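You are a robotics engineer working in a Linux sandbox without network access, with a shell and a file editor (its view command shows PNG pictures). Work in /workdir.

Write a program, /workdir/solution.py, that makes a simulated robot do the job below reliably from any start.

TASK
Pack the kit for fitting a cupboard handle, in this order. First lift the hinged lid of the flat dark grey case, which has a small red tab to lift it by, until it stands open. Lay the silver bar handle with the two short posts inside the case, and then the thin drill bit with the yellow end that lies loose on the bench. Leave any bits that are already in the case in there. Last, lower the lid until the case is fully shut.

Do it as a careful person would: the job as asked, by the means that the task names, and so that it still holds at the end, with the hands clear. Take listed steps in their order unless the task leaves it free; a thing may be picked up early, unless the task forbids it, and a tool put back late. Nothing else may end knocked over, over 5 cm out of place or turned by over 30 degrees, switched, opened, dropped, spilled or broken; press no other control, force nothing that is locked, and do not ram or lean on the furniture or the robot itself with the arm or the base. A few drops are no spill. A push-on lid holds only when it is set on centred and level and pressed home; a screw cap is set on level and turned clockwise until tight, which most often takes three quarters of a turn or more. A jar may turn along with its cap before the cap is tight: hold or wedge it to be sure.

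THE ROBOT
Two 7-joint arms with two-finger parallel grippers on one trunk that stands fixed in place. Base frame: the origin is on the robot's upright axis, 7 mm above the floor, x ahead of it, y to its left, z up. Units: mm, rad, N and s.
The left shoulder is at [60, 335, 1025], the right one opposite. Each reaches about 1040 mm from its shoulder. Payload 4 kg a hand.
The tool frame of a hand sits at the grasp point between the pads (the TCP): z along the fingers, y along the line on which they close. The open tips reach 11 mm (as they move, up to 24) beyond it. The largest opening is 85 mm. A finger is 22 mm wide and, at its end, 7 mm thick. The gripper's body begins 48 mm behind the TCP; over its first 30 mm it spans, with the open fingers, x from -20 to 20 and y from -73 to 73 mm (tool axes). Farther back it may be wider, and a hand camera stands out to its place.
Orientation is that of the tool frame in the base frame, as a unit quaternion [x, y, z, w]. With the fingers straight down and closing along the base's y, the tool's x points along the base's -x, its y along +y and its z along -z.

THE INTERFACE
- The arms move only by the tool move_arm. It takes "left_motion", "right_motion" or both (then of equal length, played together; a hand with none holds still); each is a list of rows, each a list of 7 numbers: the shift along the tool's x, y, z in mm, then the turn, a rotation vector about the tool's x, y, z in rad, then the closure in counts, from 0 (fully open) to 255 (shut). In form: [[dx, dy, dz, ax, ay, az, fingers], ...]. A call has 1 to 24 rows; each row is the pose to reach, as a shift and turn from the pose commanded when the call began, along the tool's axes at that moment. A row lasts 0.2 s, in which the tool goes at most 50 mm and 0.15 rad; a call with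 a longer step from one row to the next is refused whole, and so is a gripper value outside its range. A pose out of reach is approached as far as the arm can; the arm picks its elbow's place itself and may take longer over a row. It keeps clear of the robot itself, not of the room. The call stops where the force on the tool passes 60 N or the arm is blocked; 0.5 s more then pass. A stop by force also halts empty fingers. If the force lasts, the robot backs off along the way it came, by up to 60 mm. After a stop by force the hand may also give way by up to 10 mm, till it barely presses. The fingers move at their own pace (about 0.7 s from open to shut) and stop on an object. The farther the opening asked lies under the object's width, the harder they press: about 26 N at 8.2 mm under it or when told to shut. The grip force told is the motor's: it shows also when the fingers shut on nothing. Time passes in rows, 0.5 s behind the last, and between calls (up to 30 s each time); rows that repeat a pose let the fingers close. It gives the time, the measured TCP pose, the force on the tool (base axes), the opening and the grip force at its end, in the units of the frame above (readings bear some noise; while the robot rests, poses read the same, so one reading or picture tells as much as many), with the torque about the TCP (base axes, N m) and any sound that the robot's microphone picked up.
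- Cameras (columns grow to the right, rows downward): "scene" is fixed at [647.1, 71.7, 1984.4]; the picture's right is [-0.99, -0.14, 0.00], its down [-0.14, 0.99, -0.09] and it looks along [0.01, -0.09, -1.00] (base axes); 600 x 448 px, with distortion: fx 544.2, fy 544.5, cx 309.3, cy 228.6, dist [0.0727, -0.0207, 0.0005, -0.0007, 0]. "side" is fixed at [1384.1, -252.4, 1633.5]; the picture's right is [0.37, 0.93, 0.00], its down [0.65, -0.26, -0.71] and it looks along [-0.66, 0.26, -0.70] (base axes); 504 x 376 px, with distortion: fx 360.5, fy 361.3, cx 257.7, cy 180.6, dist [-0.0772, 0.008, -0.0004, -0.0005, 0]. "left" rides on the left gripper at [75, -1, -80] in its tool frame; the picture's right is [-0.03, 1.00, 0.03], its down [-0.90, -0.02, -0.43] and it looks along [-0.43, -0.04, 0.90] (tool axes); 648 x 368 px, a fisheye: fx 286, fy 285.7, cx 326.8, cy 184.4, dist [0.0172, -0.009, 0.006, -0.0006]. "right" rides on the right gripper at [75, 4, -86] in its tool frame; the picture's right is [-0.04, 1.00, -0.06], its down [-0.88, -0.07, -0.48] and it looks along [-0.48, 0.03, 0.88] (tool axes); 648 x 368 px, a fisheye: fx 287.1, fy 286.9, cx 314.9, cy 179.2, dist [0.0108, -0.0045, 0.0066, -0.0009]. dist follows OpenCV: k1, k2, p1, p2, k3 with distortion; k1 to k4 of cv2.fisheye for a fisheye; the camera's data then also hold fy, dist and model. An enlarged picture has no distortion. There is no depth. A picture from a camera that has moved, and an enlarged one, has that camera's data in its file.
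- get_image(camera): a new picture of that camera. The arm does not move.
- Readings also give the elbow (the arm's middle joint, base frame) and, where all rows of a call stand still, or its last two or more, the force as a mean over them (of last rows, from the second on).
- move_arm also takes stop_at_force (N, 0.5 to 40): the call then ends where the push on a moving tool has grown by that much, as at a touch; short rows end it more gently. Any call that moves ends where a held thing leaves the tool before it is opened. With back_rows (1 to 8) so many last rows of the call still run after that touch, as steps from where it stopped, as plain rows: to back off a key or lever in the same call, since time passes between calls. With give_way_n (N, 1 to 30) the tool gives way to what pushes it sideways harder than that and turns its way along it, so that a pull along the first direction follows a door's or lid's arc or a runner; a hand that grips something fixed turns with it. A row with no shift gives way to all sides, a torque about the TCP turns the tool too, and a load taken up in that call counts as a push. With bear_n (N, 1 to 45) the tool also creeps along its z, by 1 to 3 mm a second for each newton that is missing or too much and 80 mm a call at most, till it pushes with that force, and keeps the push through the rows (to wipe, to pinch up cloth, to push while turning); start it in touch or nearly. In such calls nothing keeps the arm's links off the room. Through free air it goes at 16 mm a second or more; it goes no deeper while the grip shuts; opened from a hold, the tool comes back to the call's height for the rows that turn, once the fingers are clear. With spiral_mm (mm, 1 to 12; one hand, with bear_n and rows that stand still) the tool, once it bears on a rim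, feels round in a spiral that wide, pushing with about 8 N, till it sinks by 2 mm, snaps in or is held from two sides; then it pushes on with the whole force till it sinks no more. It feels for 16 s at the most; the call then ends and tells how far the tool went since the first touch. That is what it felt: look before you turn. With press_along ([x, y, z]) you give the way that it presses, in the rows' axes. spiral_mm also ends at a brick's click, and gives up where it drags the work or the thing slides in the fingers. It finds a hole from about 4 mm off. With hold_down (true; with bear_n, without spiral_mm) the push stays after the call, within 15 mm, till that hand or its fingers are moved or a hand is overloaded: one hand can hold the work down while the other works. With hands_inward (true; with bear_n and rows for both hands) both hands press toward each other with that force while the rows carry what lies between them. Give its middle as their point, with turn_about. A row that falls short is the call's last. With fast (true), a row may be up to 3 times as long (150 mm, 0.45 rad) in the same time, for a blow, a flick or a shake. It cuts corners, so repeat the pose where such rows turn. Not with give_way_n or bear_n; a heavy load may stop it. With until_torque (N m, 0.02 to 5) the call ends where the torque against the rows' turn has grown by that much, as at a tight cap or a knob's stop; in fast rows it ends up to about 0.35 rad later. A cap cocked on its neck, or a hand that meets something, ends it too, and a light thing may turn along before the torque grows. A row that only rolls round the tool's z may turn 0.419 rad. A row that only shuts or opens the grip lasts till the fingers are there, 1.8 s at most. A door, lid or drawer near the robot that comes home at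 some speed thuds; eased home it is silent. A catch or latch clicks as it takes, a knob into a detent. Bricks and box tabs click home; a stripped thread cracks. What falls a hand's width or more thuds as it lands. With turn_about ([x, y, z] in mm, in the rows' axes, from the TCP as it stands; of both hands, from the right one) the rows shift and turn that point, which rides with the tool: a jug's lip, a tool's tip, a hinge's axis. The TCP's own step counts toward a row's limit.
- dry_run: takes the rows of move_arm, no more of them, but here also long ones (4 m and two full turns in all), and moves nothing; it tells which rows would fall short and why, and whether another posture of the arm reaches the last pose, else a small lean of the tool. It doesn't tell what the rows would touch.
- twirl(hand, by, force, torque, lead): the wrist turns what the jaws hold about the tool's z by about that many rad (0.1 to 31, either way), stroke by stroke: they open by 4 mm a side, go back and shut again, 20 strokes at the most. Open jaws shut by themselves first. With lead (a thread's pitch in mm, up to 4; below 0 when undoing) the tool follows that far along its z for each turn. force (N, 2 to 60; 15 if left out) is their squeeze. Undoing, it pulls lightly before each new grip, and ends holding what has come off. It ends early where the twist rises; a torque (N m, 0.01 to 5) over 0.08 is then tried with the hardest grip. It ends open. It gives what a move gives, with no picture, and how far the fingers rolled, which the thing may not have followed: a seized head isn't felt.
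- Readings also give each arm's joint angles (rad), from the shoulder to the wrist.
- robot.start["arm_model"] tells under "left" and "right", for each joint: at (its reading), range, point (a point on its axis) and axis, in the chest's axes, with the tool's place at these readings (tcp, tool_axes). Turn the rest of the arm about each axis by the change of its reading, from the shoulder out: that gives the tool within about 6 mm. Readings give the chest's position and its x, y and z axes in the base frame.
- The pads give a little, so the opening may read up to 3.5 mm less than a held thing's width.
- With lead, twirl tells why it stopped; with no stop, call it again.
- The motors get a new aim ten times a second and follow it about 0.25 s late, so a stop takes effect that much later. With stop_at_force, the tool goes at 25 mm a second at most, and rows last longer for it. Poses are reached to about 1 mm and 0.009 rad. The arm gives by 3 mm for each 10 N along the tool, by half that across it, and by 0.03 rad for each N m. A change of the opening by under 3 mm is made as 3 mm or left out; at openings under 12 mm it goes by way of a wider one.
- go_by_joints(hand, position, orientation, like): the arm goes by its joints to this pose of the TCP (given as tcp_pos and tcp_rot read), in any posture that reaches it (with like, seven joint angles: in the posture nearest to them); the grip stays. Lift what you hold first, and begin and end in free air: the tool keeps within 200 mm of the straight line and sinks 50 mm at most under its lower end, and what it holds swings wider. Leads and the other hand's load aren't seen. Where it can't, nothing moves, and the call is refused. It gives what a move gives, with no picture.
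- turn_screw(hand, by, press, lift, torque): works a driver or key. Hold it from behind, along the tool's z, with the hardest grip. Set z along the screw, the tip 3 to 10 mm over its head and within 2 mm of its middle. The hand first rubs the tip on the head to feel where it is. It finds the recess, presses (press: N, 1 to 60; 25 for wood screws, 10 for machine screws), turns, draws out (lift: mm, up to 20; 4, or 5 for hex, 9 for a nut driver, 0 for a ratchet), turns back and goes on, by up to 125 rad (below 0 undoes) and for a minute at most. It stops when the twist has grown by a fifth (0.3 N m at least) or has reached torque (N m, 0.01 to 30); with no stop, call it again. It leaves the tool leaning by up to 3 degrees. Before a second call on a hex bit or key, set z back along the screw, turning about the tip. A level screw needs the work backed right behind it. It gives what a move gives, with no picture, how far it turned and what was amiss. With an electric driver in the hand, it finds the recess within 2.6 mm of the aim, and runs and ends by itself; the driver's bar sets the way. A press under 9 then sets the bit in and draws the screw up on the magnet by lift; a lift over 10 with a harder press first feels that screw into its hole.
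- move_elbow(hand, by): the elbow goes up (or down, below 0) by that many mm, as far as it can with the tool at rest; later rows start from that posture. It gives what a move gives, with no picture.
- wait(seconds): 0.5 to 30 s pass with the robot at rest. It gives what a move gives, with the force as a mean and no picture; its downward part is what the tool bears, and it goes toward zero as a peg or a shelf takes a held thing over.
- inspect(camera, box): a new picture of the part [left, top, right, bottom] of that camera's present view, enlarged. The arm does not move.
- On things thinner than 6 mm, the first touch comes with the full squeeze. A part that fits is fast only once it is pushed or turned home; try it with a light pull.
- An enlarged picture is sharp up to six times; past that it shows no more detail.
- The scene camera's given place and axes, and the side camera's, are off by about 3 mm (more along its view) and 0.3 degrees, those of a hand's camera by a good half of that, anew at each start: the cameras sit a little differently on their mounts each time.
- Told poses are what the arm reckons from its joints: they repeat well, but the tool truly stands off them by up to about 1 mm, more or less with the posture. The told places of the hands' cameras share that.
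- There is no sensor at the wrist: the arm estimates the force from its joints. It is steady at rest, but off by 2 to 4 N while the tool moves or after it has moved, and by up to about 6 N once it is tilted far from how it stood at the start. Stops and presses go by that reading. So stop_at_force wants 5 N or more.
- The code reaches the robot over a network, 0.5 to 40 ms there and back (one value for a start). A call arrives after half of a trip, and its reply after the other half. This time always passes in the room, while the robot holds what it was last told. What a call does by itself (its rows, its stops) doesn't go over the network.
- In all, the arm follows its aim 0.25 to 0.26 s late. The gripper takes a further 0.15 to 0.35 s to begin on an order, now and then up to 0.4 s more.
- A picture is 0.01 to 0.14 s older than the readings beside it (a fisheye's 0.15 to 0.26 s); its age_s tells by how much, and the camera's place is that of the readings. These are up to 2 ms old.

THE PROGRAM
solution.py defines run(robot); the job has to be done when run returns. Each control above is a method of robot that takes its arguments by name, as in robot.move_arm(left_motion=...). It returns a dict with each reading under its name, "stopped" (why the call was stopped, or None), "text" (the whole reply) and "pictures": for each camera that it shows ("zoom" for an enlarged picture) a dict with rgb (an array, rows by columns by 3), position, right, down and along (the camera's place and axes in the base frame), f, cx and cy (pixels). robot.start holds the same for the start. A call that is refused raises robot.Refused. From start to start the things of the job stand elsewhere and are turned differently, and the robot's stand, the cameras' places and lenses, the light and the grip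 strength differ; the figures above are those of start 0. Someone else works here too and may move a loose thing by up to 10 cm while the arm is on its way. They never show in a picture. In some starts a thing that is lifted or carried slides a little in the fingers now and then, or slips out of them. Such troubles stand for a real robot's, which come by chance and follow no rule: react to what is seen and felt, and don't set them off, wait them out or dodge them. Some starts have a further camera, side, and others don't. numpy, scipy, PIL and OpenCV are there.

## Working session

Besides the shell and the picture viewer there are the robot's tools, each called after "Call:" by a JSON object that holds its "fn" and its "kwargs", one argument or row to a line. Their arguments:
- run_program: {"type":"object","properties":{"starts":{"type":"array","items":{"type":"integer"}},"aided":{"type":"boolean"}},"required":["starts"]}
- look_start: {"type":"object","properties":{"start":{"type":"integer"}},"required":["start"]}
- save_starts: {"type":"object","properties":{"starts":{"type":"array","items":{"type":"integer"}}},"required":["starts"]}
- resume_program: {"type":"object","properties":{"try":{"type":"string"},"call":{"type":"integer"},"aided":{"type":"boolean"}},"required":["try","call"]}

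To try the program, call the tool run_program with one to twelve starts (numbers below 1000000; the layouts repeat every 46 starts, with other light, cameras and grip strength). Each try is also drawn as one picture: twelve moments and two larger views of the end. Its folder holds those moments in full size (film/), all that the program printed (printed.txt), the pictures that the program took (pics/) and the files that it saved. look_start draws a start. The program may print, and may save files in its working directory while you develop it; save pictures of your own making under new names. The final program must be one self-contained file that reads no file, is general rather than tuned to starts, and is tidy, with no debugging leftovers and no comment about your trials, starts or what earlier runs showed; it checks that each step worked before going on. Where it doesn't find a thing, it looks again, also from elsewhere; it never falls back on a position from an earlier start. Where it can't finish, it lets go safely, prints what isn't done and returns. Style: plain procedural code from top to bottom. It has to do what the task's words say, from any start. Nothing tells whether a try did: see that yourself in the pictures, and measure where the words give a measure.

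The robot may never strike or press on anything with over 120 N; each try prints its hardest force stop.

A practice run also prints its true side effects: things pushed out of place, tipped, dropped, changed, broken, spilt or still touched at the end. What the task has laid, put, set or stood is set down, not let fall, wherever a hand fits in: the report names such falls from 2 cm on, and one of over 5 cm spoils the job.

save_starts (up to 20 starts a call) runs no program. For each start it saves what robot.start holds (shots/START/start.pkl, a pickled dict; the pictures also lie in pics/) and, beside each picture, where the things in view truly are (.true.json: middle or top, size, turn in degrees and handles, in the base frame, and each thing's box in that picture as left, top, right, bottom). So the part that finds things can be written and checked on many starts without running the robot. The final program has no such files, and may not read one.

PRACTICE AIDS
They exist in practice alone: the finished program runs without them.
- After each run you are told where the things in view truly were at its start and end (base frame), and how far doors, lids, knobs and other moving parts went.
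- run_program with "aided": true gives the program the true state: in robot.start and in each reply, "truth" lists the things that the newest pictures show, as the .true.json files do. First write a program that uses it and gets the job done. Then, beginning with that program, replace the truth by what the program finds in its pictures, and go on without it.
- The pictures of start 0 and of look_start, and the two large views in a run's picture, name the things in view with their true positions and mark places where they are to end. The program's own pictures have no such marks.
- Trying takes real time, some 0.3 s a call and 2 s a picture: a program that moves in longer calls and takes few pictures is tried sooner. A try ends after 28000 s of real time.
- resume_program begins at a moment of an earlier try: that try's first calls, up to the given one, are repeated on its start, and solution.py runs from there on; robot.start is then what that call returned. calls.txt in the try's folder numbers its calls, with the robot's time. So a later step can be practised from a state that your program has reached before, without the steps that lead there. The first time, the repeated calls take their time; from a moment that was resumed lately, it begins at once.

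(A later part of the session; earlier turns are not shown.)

```bash
cd /workdir; wc -l src/*.py; cat src/a_head.py; cat src/h_job.py
```

```text
   63 src/a_head.py
  115 src/b_see.py
   58 src/c_map.py
  147 src/d_things.py
  107 src/e_arm.py
  382 src/f_plan.py
  143 src/g_move.py
  584 src/h_job.py
 1599 total
import cv2
import numpy as np
from scipy import ndimage
from scipy.spatial.transform import Rotation

UP = np.array([0.0, 0.0, 1.0])
HANDS = ("left", "right")
OTHER = {"left": "right", "right": "left"}

# A pose on the bench is (x, y, bench height, yaw). The case's own x runs from its middle to its tab.
CASE_FRONT, CASE_END, CASE_RIM, CASE_TOP = 80.0, 130.0, 36.0, 44.0
CASE_INSIDE, CASE_FLOOR = np.array([72.0, 122.0]), 4.0
TAB_LENGTH, TAB_WIDTH = 20.0, 50.0
TAB_BOX = np.array([[CASE_FRONT, -TAB_WIDTH / 2, CASE_RIM], [CASE_FRONT + TAB_LENGTH, TAB_WIDTH / 2, CASE_TOP]])
HINGE = np.array([-CASE_FRONT - 1, 0.0, CASE_TOP])
LID_STEEP, LID_OPEN = np.radians([80, 100])


# ---------------------------------------------------------------- geometry

def unit(v):
    return v / np.linalg.norm(v, axis=-1, keepdims=True)


def wrap(angle):
    return (angle + np.pi) % (2 * np.pi) - np.pi


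def spin(axis, angle):
    """Rotation matrices about the coordinate axis 0, 1 or 2, one for each angle."""
    i, j = (axis + 1) % 3, (axis + 2) % 3
    m = np.zeros(np.shape(angle) + (3, 3))
    m[..., axis, axis] = 1
    m[..., i, i] = m[..., j, j] = np.cos(angle)
    m[..., j, i] = np.sin(angle)
    m[..., i, j] = -np.sin(angle)
    return m


def apply(matrix, vector):
    return np.einsum("...ij,...j->...i", matrix, np.asarray(vector, float))


def to_base(pose, points):
    return pose[..., :3] + apply(spin(2, pose[..., 3]), points)


def to_own(pose, points):
    return apply(spin(2, -pose[..., 3]), points - pose[..., :3])


def lid_point(point, angle):
    """Where a point of the shut lid is, in the case's frame, once the lid has turned by this angle."""
    return HINGE + apply(spin(1, -np.asarray(angle)), point - HINGE)


def pose_distance(a, b):
    return np.linalg.norm(np.r_[(a - b)[:2], 150 * wrap(a[3] - b[3])])


def combinations(*choices):
    return np.stack(np.meshgrid(*choices, indexing="ij"), -1).reshape(-1, len(choices)).astype(float)



# ---------------------------------------------------------------- looking for things

def best_match(found):
    return max(found, key=lambda entry: entry[0], default=(0.0, None))


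def bearing_of(hand, point):
    return np.arctan2(point[1] - SHOULDER[hand][1], point[0] - SHOULDER[hand][0])


def widen_sector(job, hand, point):
    job["sector"][hand] = max(job["sector"].get(hand, -np.pi), OUTWARD[hand] * bearing_of(hand, point))


def note_places(job):
    """Bring up to date what follows from the places of the things."""
    job["to kit"] = kit_distance(job)
    for hand in HANDS:
        for pose in (job["case"], *job["kit"].values()):
            widen_sector(job, hand, pose)


def look_for_case(job):
    """Look where the case stands and how far its lid is open, with one camera after the other, the arms out of the way."""
    heights, yaws, lids = np.arange(700, 1001, 50), np.radians(np.arange(0, 360, 5)), [0]
    if "case" in job:
        heights, yaws = job["case"][2:3], job["case"][3] + np.radians(np.arange(-75, 76, 5))
        lids = [0] if job["latched"] else [0, 90, 99]
    for hand in HANDS:
        park(job, hand)
    for camera in (*job["fixed cameras"], *HANDS):
        picture = photo(job, camera)
        found = [entry for lid in np.radians(lids) for entry in search_case(picture, heights, yaws, lid)]
        if found:
            _, job["case"], job["lid"] = best_match(found)
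            return True
    return False


def check_case(job, hand):
    """Measure the shut case with this hand's camera; False if it isn't about where it was taken to be."""
    picture, before = photo(job, hand), job["case"]
    case = fit_case([picture], before, 0.0, (8, 4, 1.5))
    log('match', case_match(picture, case))
    in_view = case_match(picture, case).min() > 0.2
    if in_view:
        job["case"] = case
    else:
        look_for_case(job)
    note_places(job)
    return in_view and pose_distance(case, before) < 25


def see_lid(job, picture):
    """Measure the raised lid's angle in this picture, or else from afar; False unless it is seen standing."""
    angle = measure_lid(picture, job["case"])
    log('lid seen', round(np.degrees(angle)), case_match(picture, job["case"], angle)[1])
    if case_match(picture, job["case"], angle)[1] < 0.6:
        return look_for_case(job) and job["lid"] > 0
    job["lid"] = angle
    return True


def sighting(job, picture, name, near, radius):
    """The best match and pose of a thing on the bench near a point; its last pose is favoured."""
    found = [(match + 0.15 * (name in job["kit"] and pose_distance(pose, job["kit"][name]) < 25), pose)
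             for match, pose in match_thing(job, [picture], name, near, radius) if lies_outside(job["case"], name, pose)]
    log('see', name, [(round(float(m), 2), p * [1, 1, 1, 57.3]) for m, p in sorted(found, key=lambda f: -f[0])[:2]])
    return best_match(found)


def note_thing(job, name, match, pose):
    if match > LEAST_MATCH:
        job["kit"][name] = pose
        note_places(job)
    return match > LEAST_MATCH


def see_thing(job, hand, name):
    """Look for a thing with this hand's camera, round the place where it was last."""
    return note_thing(job, name, *sighting(job, photo(job, hand), name, job["kit"][name], 130))


def look_for_thing(job, name):
    """Look over the bench with the fixed cameras, and closer at whatever looks like the thing."""
    for hand in HANDS:
        park(job, hand)
    for camera in job["fixed cameras"]:
        picture, found = photo(job, camera), []
        for _, guess in match_thing(job, [picture], name, job["case"], 700):
            if len(found) < 5 and best_match(found)[0] < 0.72 and lies_outside(job["case"], name, guess):
                found.append(sighting(job, close_up(job, camera, guess[:3], 130), name, guess, 40))
        if note_thing(job, name, *best_match(found)):
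            return True
    return False


def clear_view(job, point):
    """An enlarged picture from above, with the arms out of the way."""
    for hand in HANDS:
        park(job, hand)
    return close_up(job, "scene", point, 200)


def search_bench(job, name):
    """Look for a thing with a hand's camera, from place to place."""
    for point in job["case"][:3] + combinations([0, -200, 200], [0, -250, 250, -500, 500], [0]):
        plan = read_map(job["to edge"], point) > 0 and plan_view(job, point, 220, np.pi / 2)
        if plan and reach_out(job, plan["hand"], plan["tool"], 85):
            if note_thing(job, name, *sighting(job, photo(job, plan["hand"]), name, point, 250)):
                return True
    return False


def survey(job):
    """Find the case, the free part of the bench and the two things to pack."""
    hand_views = [job["reading"]["pictures"][hand] for hand in HANDS]
    for hand in HANDS:
        job["rest"][hand] = bearing_of(hand, reading(job, hand, "tcp_pos"))
        widen_sector(job, hand, reading(job, hand, "tcp_pos"))
    if not look_for_case(job):
        return False
    pictures = [photo(job, camera) for camera in job["fixed cameras"]] + hand_views
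    job["case"] = fit_case(pictures, job["case"], 0.0, (10, 5, 2.5), free_height=True)
    top, bare = bare_bench(pictures, job["case"])
    bench = map_points(job["case"][2])[top]
    for hand in HANDS:
        widen_sector(job, hand, bench[np.linalg.norm(bench - SHOULDER[hand], axis=1).argmin()])
    job["to edge"] = ndimage.distance_transform_edt(ndimage.binary_dilation(top, iterations=5)) * CELL
    job["to clutter"] = ndimage.distance_transform_edt(~top | bare) * CELL
    note_places(job)
    if not all(look_for_thing(job, name) or search_bench(job, name) for name in KIT):
        return False
    job["to clutter"] = ndimage.distance_transform_edt(~top | bare | (job["to kit"] < 30)) * CELL
    for hand in HANDS:
        job["rest"][hand] = np.median([0, job["rest"][hand], OUTWARD[hand] * job["sector"][hand]])
    return True


def look_into_case(job):
    """Look down into the open case and note where it stands and what it holds; False if it isn't found open."""
    for _ in range(3):
        plan = plan_view(job, job["case"][:3], 170, job["case"][3] + np.pi / 2)
        if plan and reach_out(job, plan["hand"], plan["tool"], 85):
            picture = photo(job, plan["hand"])
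            case = fit_case([picture], job["case"], LID_OPEN, (10, 5, 1.5))
            log('match', case_match(picture, case, LID_OPEN))
            if case_match(picture, case, LID_OPEN)[0] > 0.5:
                job["case"], job["contents"] = case, case_contents(picture, case)
                return True
        if not (look_for_case(job) and job["lid"]):
            break
    return False


def feel_height(job):
    """Touch the lid, which tells the height of the bench."""
    for _ in range(3):
        plan = plan_press(job, to_base(job["case"], [[0, 0, CASE_TOP]]))
        if not plan:
            return False
        hand, tool = plan["hand"], plan["tools"][0]
        reach_out(job, hand, drawn_back(tool, STANDOFF), 0)
        over = touch_down(job, hand, tool, 20, 20)
        move(job, hand, [drawn_back(tool, STANDOFF)])
        if over is not None:
            for pose in (job["case"], *job["kit"].values()):
                pose[2] += over
            return True
        grip(job, hand, 85)
        check_case(job, hand)
    return False


# ---------------------------------------------------------------- moving the case

def let_go(job, hand, back=STANDOFF):
    grip(job, hand, min(reading(job, hand, "opening") + 18, 85))
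    move(job, hand, [drawn_back(tool_now(job, hand), back)], step=15)


def pinch_tab(job, hand, tool, outward, clearance):
    """Put the fingers down beside the tab, draw them up against the lid's edge and shut them."""
    grip(job, hand, 62)
    beside, against = (shifted(tool, by * outward) for by in (clearance, -3))
    move(job, hand, [drawn_back(beside, 28)])
    arrived = move(job, hand, [drawn_back(beside, -3), drawn_back(against, -3), tool], step=4, stop_at_force=12)
    if arrived and abs(grip(job, hand, 0) - TAB_WIDTH) < 7:
        return True
    grip(job, hand, 62)
    let_go(job, hand)
    return False


def take_shut_tab(job, hand, pinch):
    """Take the tab of the shut case, which gives way a little and so comes to stand square to the fingers."""
    reach_out(job, hand, drawn_back(tool_at(job["case"], pinch), STANDOFF), 85)
    if not check_case(job, hand):
        return False
    job.setdefault("home", job["case"].copy())
    front = apply(spin(2, job["case"][3]), [1, 0, 0])
    job["case"][:3] -= 2 * front
    return pinch_tab(job, hand, tool_at(job["case"], pinch), front, 7)


def slide_case(job, plan):
    """Slide the shut case over the bench by its tab."""
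    hand, way = plan["hand"], plan["way"]
    if not take_shut_tab(job, hand, plan["pinch"]):
        return False
    error = job["case"] - way[0]
    way = way + np.outer(np.linspace(1, 0, len(way)), np.r_[error[:3], wrap(error[3])])
    way[:, 2] = job["case"][2]
    arrived = move(job, hand, tool_at(way, plan["pinch"]), step=12)
    held = tool_now(job, hand) @ np.linalg.inv(plan["pinch"])
    job["case"] = np.r_[held[:2, 3], way[0, 2], np.arctan2(held[1, 0], held[0, 0])]
    let_go(job, hand)
    return arrived


def draw_along(job, plan, above=12):
    """Feel for a thing with the shut fingertips from this far above it, and draw it over the bench."""
    hand, tools = plan["hand"], plan["tools"]
    reach_out(job, hand, drawn_back(tools[0], STANDOFF), 0)
    over = touch_down(job, hand, tools[0], above, 9)
    if over is not None:
        move(job, hand, [tool_now(job, hand), *shifted(tools[1:], over * UP)], step=8, bear_n=12)
    tool = tool_now(job, hand)
    move(job, hand, [shifted(tool, 20 * UP), drawn_back(tool, STANDOFF + 10)], step=15)
    grip(job, hand, 85)
    return over is not None


def bring_case_near(job):
    """Slide the case to where both hands can work on it, unless they can as it stands; gives the plan for the lid."""
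    for _ in range(6):
        plan = plan_work_place(job)
        if plan:
            job["stops"].append(job["case"].copy())
            lifting = ("way" not in plan or slide_case(job, plan)) and plan_lid(job, job["case"])
            if lifting:
                return lifting
            continue
        plan = plan_draw(job, "case")
        if not plan:
            return None
        job.setdefault("home", job["case"].copy())
        if draw_along(job, plan):
            job["case"] = plan["goal"]
        check_case(job, plan["hand"])
    return None


def put_case_back(job):
    """Return the shut case to where it stood: by its tab as far as that reaches, then with the fingertips."""
    if job["lid"]:
        return pose_distance(job["case"], job["home"]) < 22
    for _ in range(6):
        hand = next(iter(job["out"]), None)
        if hand:
            grip(job, hand, 85)
            check_case(job, hand)
        case, home = job["case"], job["home"]
        if pose_distance(case, home) < 22:
            return True
        goals = [goal for goal in (home, *job["stops"]) if pose_distance(goal, home) < pose_distance(case, home) - 20]
        plan = next(filter(None, (plan_way(job, case, goal) for goal in goals)), None)
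        if plan:
            slide_case(job, plan)
            continue
        ahead = unit(home[:3] - case[:3])
        plan = cheapest([plan_press(job, np.linspace(case[:3], home[:3] + 8 * ahead, 12) + by * ahead + CASE_TOP * UP)
                         for by in (15, 25)])
        if not plan:
            return False
        if draw_along(job, plan):
            job["case"] = np.r_[home[:3], case[3]]
    return False


# ---------------------------------------------------------------- the lid

def release_catch(job, hand):
    """Lift the pinched tab while the other hand's fingertips hold the front wall down by friction."""
    helper = OTHER[hand]
    front = apply(spin(2, job["case"][3]), [1, 0, 0])
    rest = {h: (reading(job, h, "tcp_pos"), reading(job, h, "force")) for h in HANDS}
    spent = {h: np.zeros(3) for h in HANDS}
    least_push = np.clip(0.7 * reading(job, hand, "finger_force"), 15, 18)
    released = False
    for _ in range(40):
        moved = {h: reading(job, h, "tcp_pos") - rest[h][0] for h in HANDS}
        lift = (rest[hand][1] - reading(job, hand, "force"))[2]
        push = (reading(job, helper, "force") - rest[helper][1]) @ front
        log('lift %.1f push %.1f' % (lift, push), moved[hand], moved[helper], reading(job, helper, "force") - rest[helper][1])
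        released = moved[hand][2] > 13 and lift < 6 and push > 10
        if released or moved[hand][2] > 26 or lift > 45 or (spent[hand] - moved[hand])[2] > 14 + lift / 2:
            break
        pull = np.clip(0.5 * (np.clip(9 + lift, least_push, 45) - push), -2, 5)
        shifts = {hand: 0.9 * pull * front + (2.5 if push > 11 else 0) * UP,
                  helper: np.clip(-0.8 * (moved[helper] + 5 * front), -6, 6) - 0.4 * pull * front}
        if not nudge(job, shifts):
            return False
        spent = {h: spent[h] + shifts[h] for h in HANDS}
    job["latched"] = not released
    nudge(job, {hand: 18 * released * UP - spent[hand], helper: -spent[helper]}, 6)
    return released


def lid_arc(job, angles):
    plan = job["lifting"]
    return tool_at(job["case"], swung(plan["pinch"], angles, plan["last pitch"]))


def unlatch_lid(job):
    """Undo the catch with the other hand's help, once the tab is pinched."""
    plan = job["lifting"]
    hand, helper = plan["hand"], OTHER[plan["hand"]]
    near, far = (tool_at(job["case"], shifted(plan["brace"], [by, 0, 0])) for by in (5, 50))
    nudge(job, {hand: 5 * UP})
    reach_out(job, helper, shifted(far, 40 * UP), 0, alone=False)
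    move(job, helper, [far], step=15)
    released = move(job, helper, [near], step=5, stop_at_force=12) and release_catch(job, hand)
    move(job, helper, [far, shifted(far, 40 * UP)], step=12)
    park(job, helper)
    return released


def swing_lid(job, first, last, pull=0):
    """Lead the pinched tab from one angle to another and let it go; False if it left the fingers on the way.

    A pull (mm) away from the hinge keeps the steep lid from shoving the light case along.
    """
    hand = job["lifting"]["hand"]
    angles = np.linspace(first, last, int(abs(last - first) / 0.03) + 2)[1:]
    outward = apply(spin(2, job["case"][3]) @ spin(1, -angles), [1, 0, 0])
    tools = shifted(lid_arc(job, angles), pull * np.minimum(2 * angles, 1)[:, None] * outward)
    arrived = grip(job, hand, TAB_WIDTH - 5) > TAB_WIDTH - 4 and move(job, hand, tools)
    let_go(job, hand, 45)
    job["lid"] = LID_OPEN
    if not arrived:
        call(job, "wait", seconds=20)
    return arrived


def take_standing_tab(job):
    plan, tool = job["lifting"], lid_arc(job, job["lid"])
    reach_out(job, plan["hand"], drawn_back(tool, 45), 62)
    outward = apply(spin(2, job["case"][3]) @ spin(1, plan["last pitch"]), [1, 0, 0])
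    return pinch_tab(job, plan["hand"], shifted(tool, -3 * outward), outward, 14)


def raise_lid(job):
    """Swing the unlatched lid up until it leans back and stands by itself."""
    swing_lid(job, np.radians(6), LID_OPEN, pull=6)
    for least in np.radians([94, 92, 88]):
        picture = photo(job, job["lifting"]["hand"])
        if not see_lid(job, picture):
            return False
        if job["lid"] > least and look_into_case(job) and see_lid(job, picture) and job["lid"] > least:
            return True
        if job["lid"] and take_standing_tab(job):
            swing_lid(job, job["lid"], LID_OPEN)
    return see_lid(job, photo(job, job["lifting"]["hand"])) and look_into_case(job)


def open_lid(job):
    """Open the lid; where the catch holds twice, go on from a place at which the arm can lift harder."""
    for _ in range(4):
        plan = job["lifting"] = bring_case_near(job)
        if not plan:
            return False
        for _ in range(2):
            ajar = not (job["latched"] or press_lid(job, forces=()))
            if not take_shut_tab(job, plan["hand"], shifted(plan["pinch"], 7 * ajar * UP)):
                break
            if ajar or unlatch_lid(job):
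                if raise_lid(job) or job["lid"] and look_into_case(job):
                    return True
                break
            let_go(job, plan["hand"])
        else:
            job["catch force"] *= 1.4
        if job["lid"]:
            return False
    return False


def lower_lid(job):
    """Lead the standing lid down by its tab until it rests on its catch."""
    hand = job["lifting"]["hand"]
    for _ in range(4):
        reach_out(job, hand, drawn_back(lid_arc(job, job["lid"]), 45), 62)
        if not see_lid(job, photo(job, hand)) and not job["lid"]:
            return True
        if not take_standing_tab(job):
            look_into_case(job)
        elif swing_lid(job, job["lid"], np.radians(2.5)):
            job["lid"] = 0.0
        if not job["lid"]:
            return True
    return False


def press_lid(job, forces=(20, 32, 45)):
    """Feel the lowered lid as near its front edge as the arms reach, and press with these forces until it is flush."""
    plans = (plan_press(job, to_base(job["case"], [[x, 0, CASE_TOP]])) for x in (CASE_FRONT - 18, 30, 0))
    plan = next(filter(None, plans), None)
    if not plan:
        return False
    hand, tool = plan["hand"], plan["tools"][0]
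    if not reach_out(job, hand, drawn_back(tool, STANDOFF), 0):
        return False
    over = touch_down(job, hand, tool, 20, 10)
    for force in forces:
        if over is None or over < (3.5 if job["latched"] else 1.5):
            break
        move(job, hand, [tool_now(job, hand)] * 6, bear_n=force)
        log('pressed', over, tool_now(job, hand)[2, 3] - tool[2, 3])
        move(job, hand, [shifted(tool, 30 * UP)], step=10)
        over = touch_down(job, hand, tool, 14, 10)
    log('flush', over)
    move(job, hand, [shifted(tool, 20 * UP), drawn_back(tool, STANDOFF + 20)], step=15)
    return over is not None and over < 3.5


def shut_lid(job):
    for _ in range(2):
        if (not job["lid"] or lower_lid(job)) and press_lid(job):
            return True
        if not look_for_case(job):
            break
    return False


# ---------------------------------------------------------------- packing

def take_thing(job, name, hand, tool):
    """Come down astride a thing and shut the fingers; False unless they then hold something of its width."""
    width = THINGS[name]["width"]
    grip(job, hand, width + 24)
    touch_down(job, hand, tool, 40, -1)
    return tool_distance(tool_now(job, hand), tool) < 9 and width - 5 < grip(job, hand, 0) < width + 8


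def carry(job, name, plan):
    """Take a thing and set it down at the end of its way, or else where that is stopped; True if it came down there."""
    hand, width = plan["hand"], THINGS[name]["width"]
    tool, way = tool_at(job["kit"][name], plan["grasp"]), tool_at(plan["way"], plan["grasp"])
    taken = take_thing(job, name, hand, tool)
    arrived = taken and move(job, hand, [shifted(tool, CARRY_HEIGHT * UP)], step=12) and move(job, hand, way[1:])
    if taken and reading(job, hand, "opening") > width - 5:
        lower_load(job, hand)
    sunk = way[-1, 2, 3] - tool_now(job, hand)[2, 3]
    log('laid', CARRY_HEIGHT - CASE_FLOOR - sunk, reading(job, hand, "force"))
    laid = arrived and sunk > CARRY_HEIGHT - CASE_RIM + 8
    grip(job, hand, max(reading(job, hand, "opening"), width) + 8)
    left_at = tool_now(job, hand) @ np.linalg.inv(plan["grasp"])
    job["kit"][name] = np.r_[left_at[:2, 3], job["case"][2], np.arctan2(left_at[1, 0], left_at[0, 0])]
    move(job, hand, [drawn_back(tool_now(job, hand), STANDOFF)], step=12)
    grip(job, hand, 85)
    return laid


def right_fallen(job, name, view_before, aside):
    """Bring a fallen thing to lie flat and free; False if it is seen to stay otherwise.

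    It is lifted aside from the rim and drawn away from a wall, and the handle is rolled over if only its bar shows.
    """
    case, body, earlier, tried = job["case"], THINGS[name]["body"], [view_before], np.inf
    camera_error = (case - fit_case(earlier, case, LID_OPEN, (8, 4, 1.5))) * [1, 1, 0, 0]
    for _ in range(6):
        last = job["kit"][name]
        pictures = [clear_view(job, last[:3]), *earlier]
        whole_match, _ = best_match(match_thing(job, pictures, name, last, 120))
        body_match, pose = best_match(match_thing(job, pictures, name, last, 120, body))
        log('see fallen %.2f %.2f' % (whole_match, body_match), pose * [1, 1, 1, 57.3], camera_error, grip_point(case, name, pose + camera_error))
        if body_match < LEAST_MATCH - 0.1:
            return True
        pose = job["kit"][name] = pose + camera_error
        raised = grip_point(case, name, pose)[2]
        if raised and np.linalg.norm(pose[:2] - tried) > 5:
            tried = pose[:2].copy()
            ray = view_before["position"] - pose[:3]
            pose[:2] += raised * ray[:2] / ray[2]
            plan = plan_transfer(job, name, aside)
            if plan and reach_out(job, plan["hand"], drawn_back(tool_at(pose, plan["grasp"]), STANDOFF), 85):
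                earlier = [] if carry(job, name, plan) else earlier
        elif lies_outside(case, body, pose) and off_case(case, to_base(pose, footprint(body))).min() < 38:
            plan = plan_draw(job, name)
            if not plan:
                break
            if draw_along(job, plan, 45):
                job["kit"][name] = plan["goal"]
        else:
            plan = body_match > whole_match + 0.15 and plan_topple(job, pose)
            if not (plan and draw_along(job, plan)):
                return True
    return False


def pack(job, name):
    """Bring a thing into the case, drawing it nearer first if need be."""
    held_before = ndimage.grey_dilation(job["contents"], 5)
    view_before = clear_view(job, job["case"][:3])
    confirmed = False
    for _ in range(12):
        expected = job["kit"][name]
        transfer = plan_transfer(job, name)
        plan = transfer or plan_draw(job, name)
        if plan:
            first = tool_at(expected, plan["grasp"]) if transfer else plan["tools"][0]
            reach_out(job, plan["hand"], drawn_back(first, STANDOFF), 85)
        if not (plan and (see_thing(job, plan["hand"], name) or confirmed)):
            if confirmed or not (look_for_thing(job, name) or search_bench(job, name)):
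                return False
            confirmed = pose_distance(job["kit"][name], expected) < 25
            continue
        confirmed = False
        if pose_distance(job["kit"][name], expected) > 25:
            continue
        if not transfer:
            plan["tools"] = shifted(plan["tools"], (job["kit"][name] - expected)[:3])
            if draw_along(job, plan):
                job["kit"][name] = plan["goal"]
            continue
        laid = carry(job, name, plan)
        if not ((laid or right_fallen(job, name, view_before, expected)) and look_into_case(job)):
            return False
        shows = (job["contents"] - held_before > 0.5).sum() * FINE_CELL**2 > THINGS[name]["least area"]
        log('shows', (job["contents"] - held_before > 0.5).sum() * FINE_CELL**2)
        if not (laid and shows) and look_for_thing(job, name):
            continue
        if laid or shows:
            del job["kit"][name]
            note_places(job)
            return True
        if not search_bench(job, name):
            break
    return False


# ---------------------------------------------------------------- the job

def take_steps(job):
    """Take the steps in their order and give what isn't done; a second round may stand the case at a handier place."""
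    if not (survey(job) and feel_height(job)):
        return ["nothing is packed, since the case, the handle or the bit wasn't found within reach"]
    for _ in range(2):
        if not open_lid(job):
            break
        packed = all(pack(job, name) for name in list(job["kit"]))
        if not shut_lid(job) or packed:
            break
    undone = [f"the {name} isn't in the case" for name in job["kit"]]
    if "home" in job and not put_case_back(job):
        undone.append("the case isn't back at its place")
    if job["lid"] or not press_lid(job):
        undone.append("the lid isn't fully shut")
    return undone


def clear_hands(job):
    """Set down whatever a hand may still hold, and fold both arms away."""
    for hand in HANDS:
        if reading(job, hand, "opening") > job["opening"][hand] + 3:
            lower_load(job, hand)
            let_go(job, hand)
        park(job, hand)


def run(robot):
    job = {"robot": robot, "reading": dict(robot.start), "opening": dict.fromkeys(HANDS, 85), "out": set(HANDS),
           "fixed cameras": {camera: robot.start["pictures"][camera] for camera in ("scene", "side")
                             if camera in robot.start["pictures"]},
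           "lid": 0.0, "latched": True, "kit": {}, "rest": {}, "sector": {}, "stops": [], "catch force": 22.0}
    try:
        undone = take_steps(job)
    except robot.Refused as refusal:
        undone = [f"the kit isn't packed and shut, since the robot refused a move ({refusal})"]
    print(f"Not done: {'; '.join(undone)}." if undone else "The handle and the bit are in the case, and the lid is shut.")
    clear_hands(job)
```

```bash
cd /workdir; cat src/g_move.py src/e_arm.py
```

```text
# ---------------------------------------------------------------- moving

def call(job, control, **arguments):
    reply = getattr(job["robot"], control)(**arguments)
    job["reading"].update(reply)
    job["latched"] |= "click" in reply["text"]
    return reply


def photo(job, camera):
    return call(job, "get_image", camera=camera)["pictures"][camera]


def close_up(job, camera, point, reach):
    """An enlarged picture from a fixed camera of what lies round a point."""
    picture = job["fixed cameras"][camera]
    corners = project(picture, point + combinations([-reach, reach], [-reach, reach], [0]))
    box = np.clip([corners.min(0), corners.max(0)], 0, picture["rgb"].shape[1::-1])
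    if (box[1] - box[0]).min() < 20:
        return photo(job, camera)
    return call(job, "inspect", camera=camera, box=box.ravel().astype(int).tolist())["pictures"]["zoom"]


def reading(job, hand, name):
    return np.array(job["reading"][f"{hand}_{name}"], float)


def tool_now(job, hand):
    return tool_pose(Rotation.from_quat(reading(job, hand, "tcp_rot")).as_matrix(), reading(job, hand, "tcp_pos"))


def posture_now(job, hand):
    return JOINT_SIGNS[hand] * reading(job, hand, "joint angles")


def motion_row(job, hand, start, tool):
    change = np.linalg.inv(start) @ tool
    closure = round(3 * (85 - job["opening"][hand]))
    return np.r_[change[:3, 3], Rotation.from_matrix(change[:3, :3]).as_rotvec(), closure].tolist()


def move(job, hand, tools, step=25.0, **options):
    """Move in straight lines through these tool poses; False if the robot stopped or fell short on the way."""
    path = [tool_now(job, hand)]
    for tool in tools:
        last = path[-1]
        shift, turn = tool[:3, 3] - last[:3, 3], Rotation.from_matrix(last[:3, :3].T @ tool[:3, :3]).as_rotvec()
        count = int(max(np.linalg.norm(shift), 220 * np.linalg.norm(turn)) / step) + 1
        path += [tool_pose(last[:3, :3] @ Rotation.from_rotvec(turn * t).as_matrix(), last[:3, 3] + shift * t)
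                 for t in np.linspace(0, 1, count + 1)[1:]]
    for first in range(1, len(path), 24):
        stage = path[first:first + 24]
        rows = [motion_row(job, hand, path[first - 1], tool) for tool in stage]
        if "bear_n" in options:
            options["press_along"] = (-UP @ path[first - 1][:3, :3]).tolist()
        stopped = call(job, "move_arm", **{f"{hand}_motion": rows}, **options)["stopped"]
        if stopped or tool_distance(tool_now(job, hand), stage[-1]) > 25:
            return False
    return True


def nudge(job, shifts, count=1):
    """Shift the aims of one hand or both, together."""
    motions = {}
    for hand, shift in shifts.items():
        tool = tool_now(job, hand)
        motions[f"{hand}_motion"] = [motion_row(job, hand, tool, shifted(tool, shift * t))
                                     for t in np.linspace(0, 1, count + 1)[1:]]
    return not call(job, "move_arm", **motions)["stopped"]


def grip(job, hand, opening):
    """Ask for an opening; gives the one that the fingers reached."""
    if opening != job["opening"][hand]:
        job["opening"][hand] = opening
        nudge(job, {hand: np.zeros(3)})
    return reading(job, hand, "opening")


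def swing_joints(job, hand, goal, splits=3):
    """Go to a posture by the joints, in shorter stages where the robot refuses a long one."""
    tool = arm_places(hand, goal)[2]
    try:
        return not call(job, "go_by_joints", hand=hand, position=tool[:3, 3].tolist(),
                        orientation=Rotation.from_matrix(tool[:3, :3]).as_quat().tolist(),
                        like=(JOINT_SIGNS[hand] * goal).tolist())["stopped"]
    except job["robot"].Refused:
        if not splits:
            return move(job, hand, [tool])
    middle = (posture_now(job, hand) + goal) / 2
    return swing_joints(job, hand, middle, splits - 1) and swing_joints(job, hand, goal, splits - 1)


def fly(job, hand, goal):
    """Take an empty hand through free air to a posture, raising the arm as far as that needs."""
    start = posture_now(job, hand)
    other = arm_balls(OTHER[hand], posture_now(job, OTHER[hand]), 60)
    opening = job["opening"][hand]
    routes = []
    for first, last in combinations([0, 0.15, 0.35, 0.6], [0, 0.15, 0.35, 0.6]):
        raised = [q - by * np.eye(7)[1] for q, by in ((start, first), (goal, last)) if by and q[1] - by > -0.3]
        stops = [start, *raised, goal]
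        path = np.vstack([np.linspace(a, b, 25) for a, b in zip(stops, stops[1:])])
        tools = arm_places(hand, path)[2]
        tips = np.stack([tools @ [0, s * (opening / 2 + 5), 10, 1] for s in (-1, 1)], 1) * [1, 1, 1, 16]
        balls = np.concatenate([arm_balls(hand, path, opening), tips], 1)
        gap = np.min([case_gap(balls, job["case"], job["lid"]), bench_gap(job, balls), ball_gap(balls, other)], 0)
        from_ends = np.linalg.norm(tools[:, None, :3, 3] - tools[[0, -1], :3, 3], axis=-1)
        wanted = np.minimum((gap[[0, -1]] - 5 + 0.1 * from_ends).min(1), 40)
        routes.append({"cost": max((wanted - gap).max(), 0) + 3 * len(raised) + 5 * (first + last), "stops": stops[1:]})
    return all(swing_joints(job, hand, stop) for stop in cheapest(routes)["stops"])


def park(job, hand):
    """Fold an arm up beside its shoulder, clear of the work."""
    if hand in job["out"]:
        go = fly if "to clutter" in job else swing_joints
        go(job, hand, rest_posture(job, hand))
        job["out"].discard(hand)


def reach_out(job, hand, tool, opening, alone=True):
    if alone:
        park(job, OTHER[hand])
    job["out"].add(hand)
    arrived = fly(job, hand, posture_for(hand, tool))
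    grip(job, hand, opening)
    return arrived


def touch_down(job, hand, tool, above, below):
    """Lower the tool onto something near this pose; gives how far over the pose it touched, or None."""
    if not move(job, hand, [shifted(tool, above * UP)], step=15):
        return None
    move(job, hand, [shifted(tool, -below * UP)], step=3, stop_at_force=7)
    return tool_now(job, hand)[2, 3] - tool[2, 3] if job["reading"]["stopped"] else None


def lower_load(job, hand):
    """Lower what a hand holds until it rests on whatever lies below."""
    tool = tool_now(job, hand)
    move(job, hand, [shifted(tool, (job["case"][2] + 15 - tool[2, 3]) * UP)], step=3, stop_at_force=7)

# ---------------------------------------------------------------- arm model
# A tool pose is a 4 x 4 matrix. A posture is seven joint angles, counted alike for both arms.

UPPER_ARM, FOREARM, WRIST_TO_TCP = 420.8, 314.3, 309.5
JOINT_SIGNS = {"left": np.array([-1, 1, 1, 1, 1, 1, 1]), "right": np.array([1, 1, -1, 1, -1, 1, -1])}
SHOULDER = {"left": np.array([60.0, 330.0, 1025.0]), "right": np.array([60.0, -330.0, 1025.0])}
OUTWARD = {"left": 1, "right": -1}
FINGER_HALF_WIDTH = 11.0
SHOULDER_TORQUE, ARM_WEIGHTS = 34000.0, (17.8, 20.7, 10.6)


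def tool_pose(rotation, position):
    shape = np.broadcast_shapes(rotation.shape[:-2], position.shape[:-1])
    pose = np.zeros(shape + (4, 4))
    pose[..., :3, :3], pose[..., :3, 3], pose[..., 3, 3] = rotation, position, 1
    return pose


def tool_at(pose, grasp):
    """The tool pose that has this grasp on a thing with this pose."""
    return tool_pose(spin(2, pose[..., 3]), pose[..., :3]) @ grasp


def shifted(tool, by):
    return tool_pose(tool[..., :3, :3], tool[..., :3, 3] + by)


def drawn_back(tool, by):
    return shifted(tool, -by * tool[..., :3, 2])


def tool_distance(a, b):
    return np.linalg.norm((a - b)[..., :3, :] * [100, 100, 100, 1], axis=(-1, -2))


def tip_reach(opening):
    return np.interp(opening, [0, 20, 35, 50, 70, 85], [24, 24, 23, 21, 16.5, 11])


def posture_for(hand, tool):
    """The elbow-up posture for a tool pose; a stretched one where the pose is too far."""
    wrist = drawn_back(tool, WRIST_TO_TCP)[..., :3, 3] - SHOULDER[hand]
    bearing = np.arctan2(wrist[..., 1], wrist[..., 0])
    elbow = np.arccos(np.clip(((wrist**2).sum(-1) - UPPER_ARM**2 - FOREARM**2) / (2 * UPPER_ARM * FOREARM), -1, 1))
    lean = (np.arctan2(np.hypot(wrist[..., 0], wrist[..., 1]), wrist[..., 2])
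            - np.arctan2(FOREARM * np.sin(elbow), UPPER_ARM + FOREARM * np.cos(elbow)))
    m = spin(1, -lean - elbow) @ spin(2, -bearing) @ tool[..., :3, :3]
    twist, bend = np.arctan2(m[..., 1, 2], m[..., 0, 2]), np.arccos(np.clip(m[..., 2, 2], -1, 1))
    roll = np.arctan2(-m[..., 2, 1], m[..., 2, 0])
    return np.stack([bearing, lean, 0 * lean, elbow, twist, bend, roll], -1)


def rest_posture(job, hand):
    return np.array([job["rest"][hand], -0.2, 0, 1.65, 0, 1.65, 0])


def arm_places(hand, posture):
    """The elbow, the wrist and the tool pose of a posture."""
    q = np.moveaxis(posture, -1, 0)
    upper = spin(2, q[0]) @ spin(1, q[1])
    lower = upper @ spin(2, q[2]) @ spin(1, q[3])
    rotation = lower @ spin(2, q[4]) @ spin(1, q[5]) @ spin(2, q[6] + np.pi)
    elbow = SHOULDER[hand] + UPPER_ARM * upper[..., 2]
    wrist = elbow + FOREARM * lower[..., 2]
    return elbow, wrist, tool_pose(rotation, wrist + WRIST_TO_TCP * rotation[..., 2])


def ease(job, hand, tool):
    """How far (rad) a tool pose keeps from the arm's limits and from the unseen room beside the work."""
    bearing, _, _, elbow, twist, bend, roll = np.moveaxis(posture_for(hand, tool), -1, 0)
    return np.min([job["sector"][hand] + 0.3 - OUTWARD[hand] * bearing, elbow - 0.3, 2.45 - elbow,
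                   2.7 - abs(twist), bend - 0.3, 2.0 - bend, 2.85 - abs(roll)], 0)


def spare_lift(hand, tool):
    """The upward force left to the tool while the shoulder bears the weights at the elbow, the wrist and the tool."""
    posture = posture_for(hand, tool)
    ahead = apply(spin(2, posture[..., 0]), [1, 0, 0])
    levers = [((point - SHOULDER[hand]) * ahead).sum(-1) for point in (*arm_places(hand, posture)[:2], tool[..., :3, 3])]
    return (SHOULDER_TORQUE - np.tensordot(ARM_WEIGHTS, levers, 1)) / np.maximum(levers[2], 1)


def hand_balls(tool, opening):
    """Balls (x, y, z, radius) that cover the hand, less its finger pads."""
    balls = [(0, 0, -72, 34), (0, 0, -112, 42), (0, 0, -152, 48), (0, 0, -205, 48), (0, 0, -255, 48),
             (0, 0, -WRIST_TO_TCP, 58), (-35, 0, -98, 29), (80, 0, -98, 28), (50, 0, -112, 24)]
    for s in (-1, 1):
        balls += [(0, s * (opening / 2 + 12), tip_reach(opening) - 46, 20), (0, s * (opening / 4 + 28), -46, 21),
                  (0, s * 47, -70, 24), (55, s * 25, -148, 30)]
    balls = np.array(balls)
    centres = balls[:, :3] @ np.swapaxes(tool[..., :3, :3], -1, -2) + tool[..., None, :3, 3]
    return np.concatenate([centres, np.broadcast_to(balls[:, 3:], centres.shape[:-1] + (1,))], -1)


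def arm_balls(hand, posture, opening):
    elbow, wrist, tool = arm_places(hand, posture)
    centres = np.stack([elbow + (end - elbow) * t for end in (wrist, SHOULDER[hand]) for t in (0.2, 0.4, 0.6, 0.8)]
                       + [elbow], -2)
    links = np.concatenate([centres, np.full(centres.shape[:-1] + (1,), 68.0)], -1)
    return np.concatenate([hand_balls(tool, opening), links], -2)


def ball_gap(these, those):
    apart = np.linalg.norm(these[..., :, None, :3] - those[..., None, :, :3], axis=-1)
    return (apart - these[..., :, None, 3] - those[..., None, :, 3]).min((-1, -2))
```

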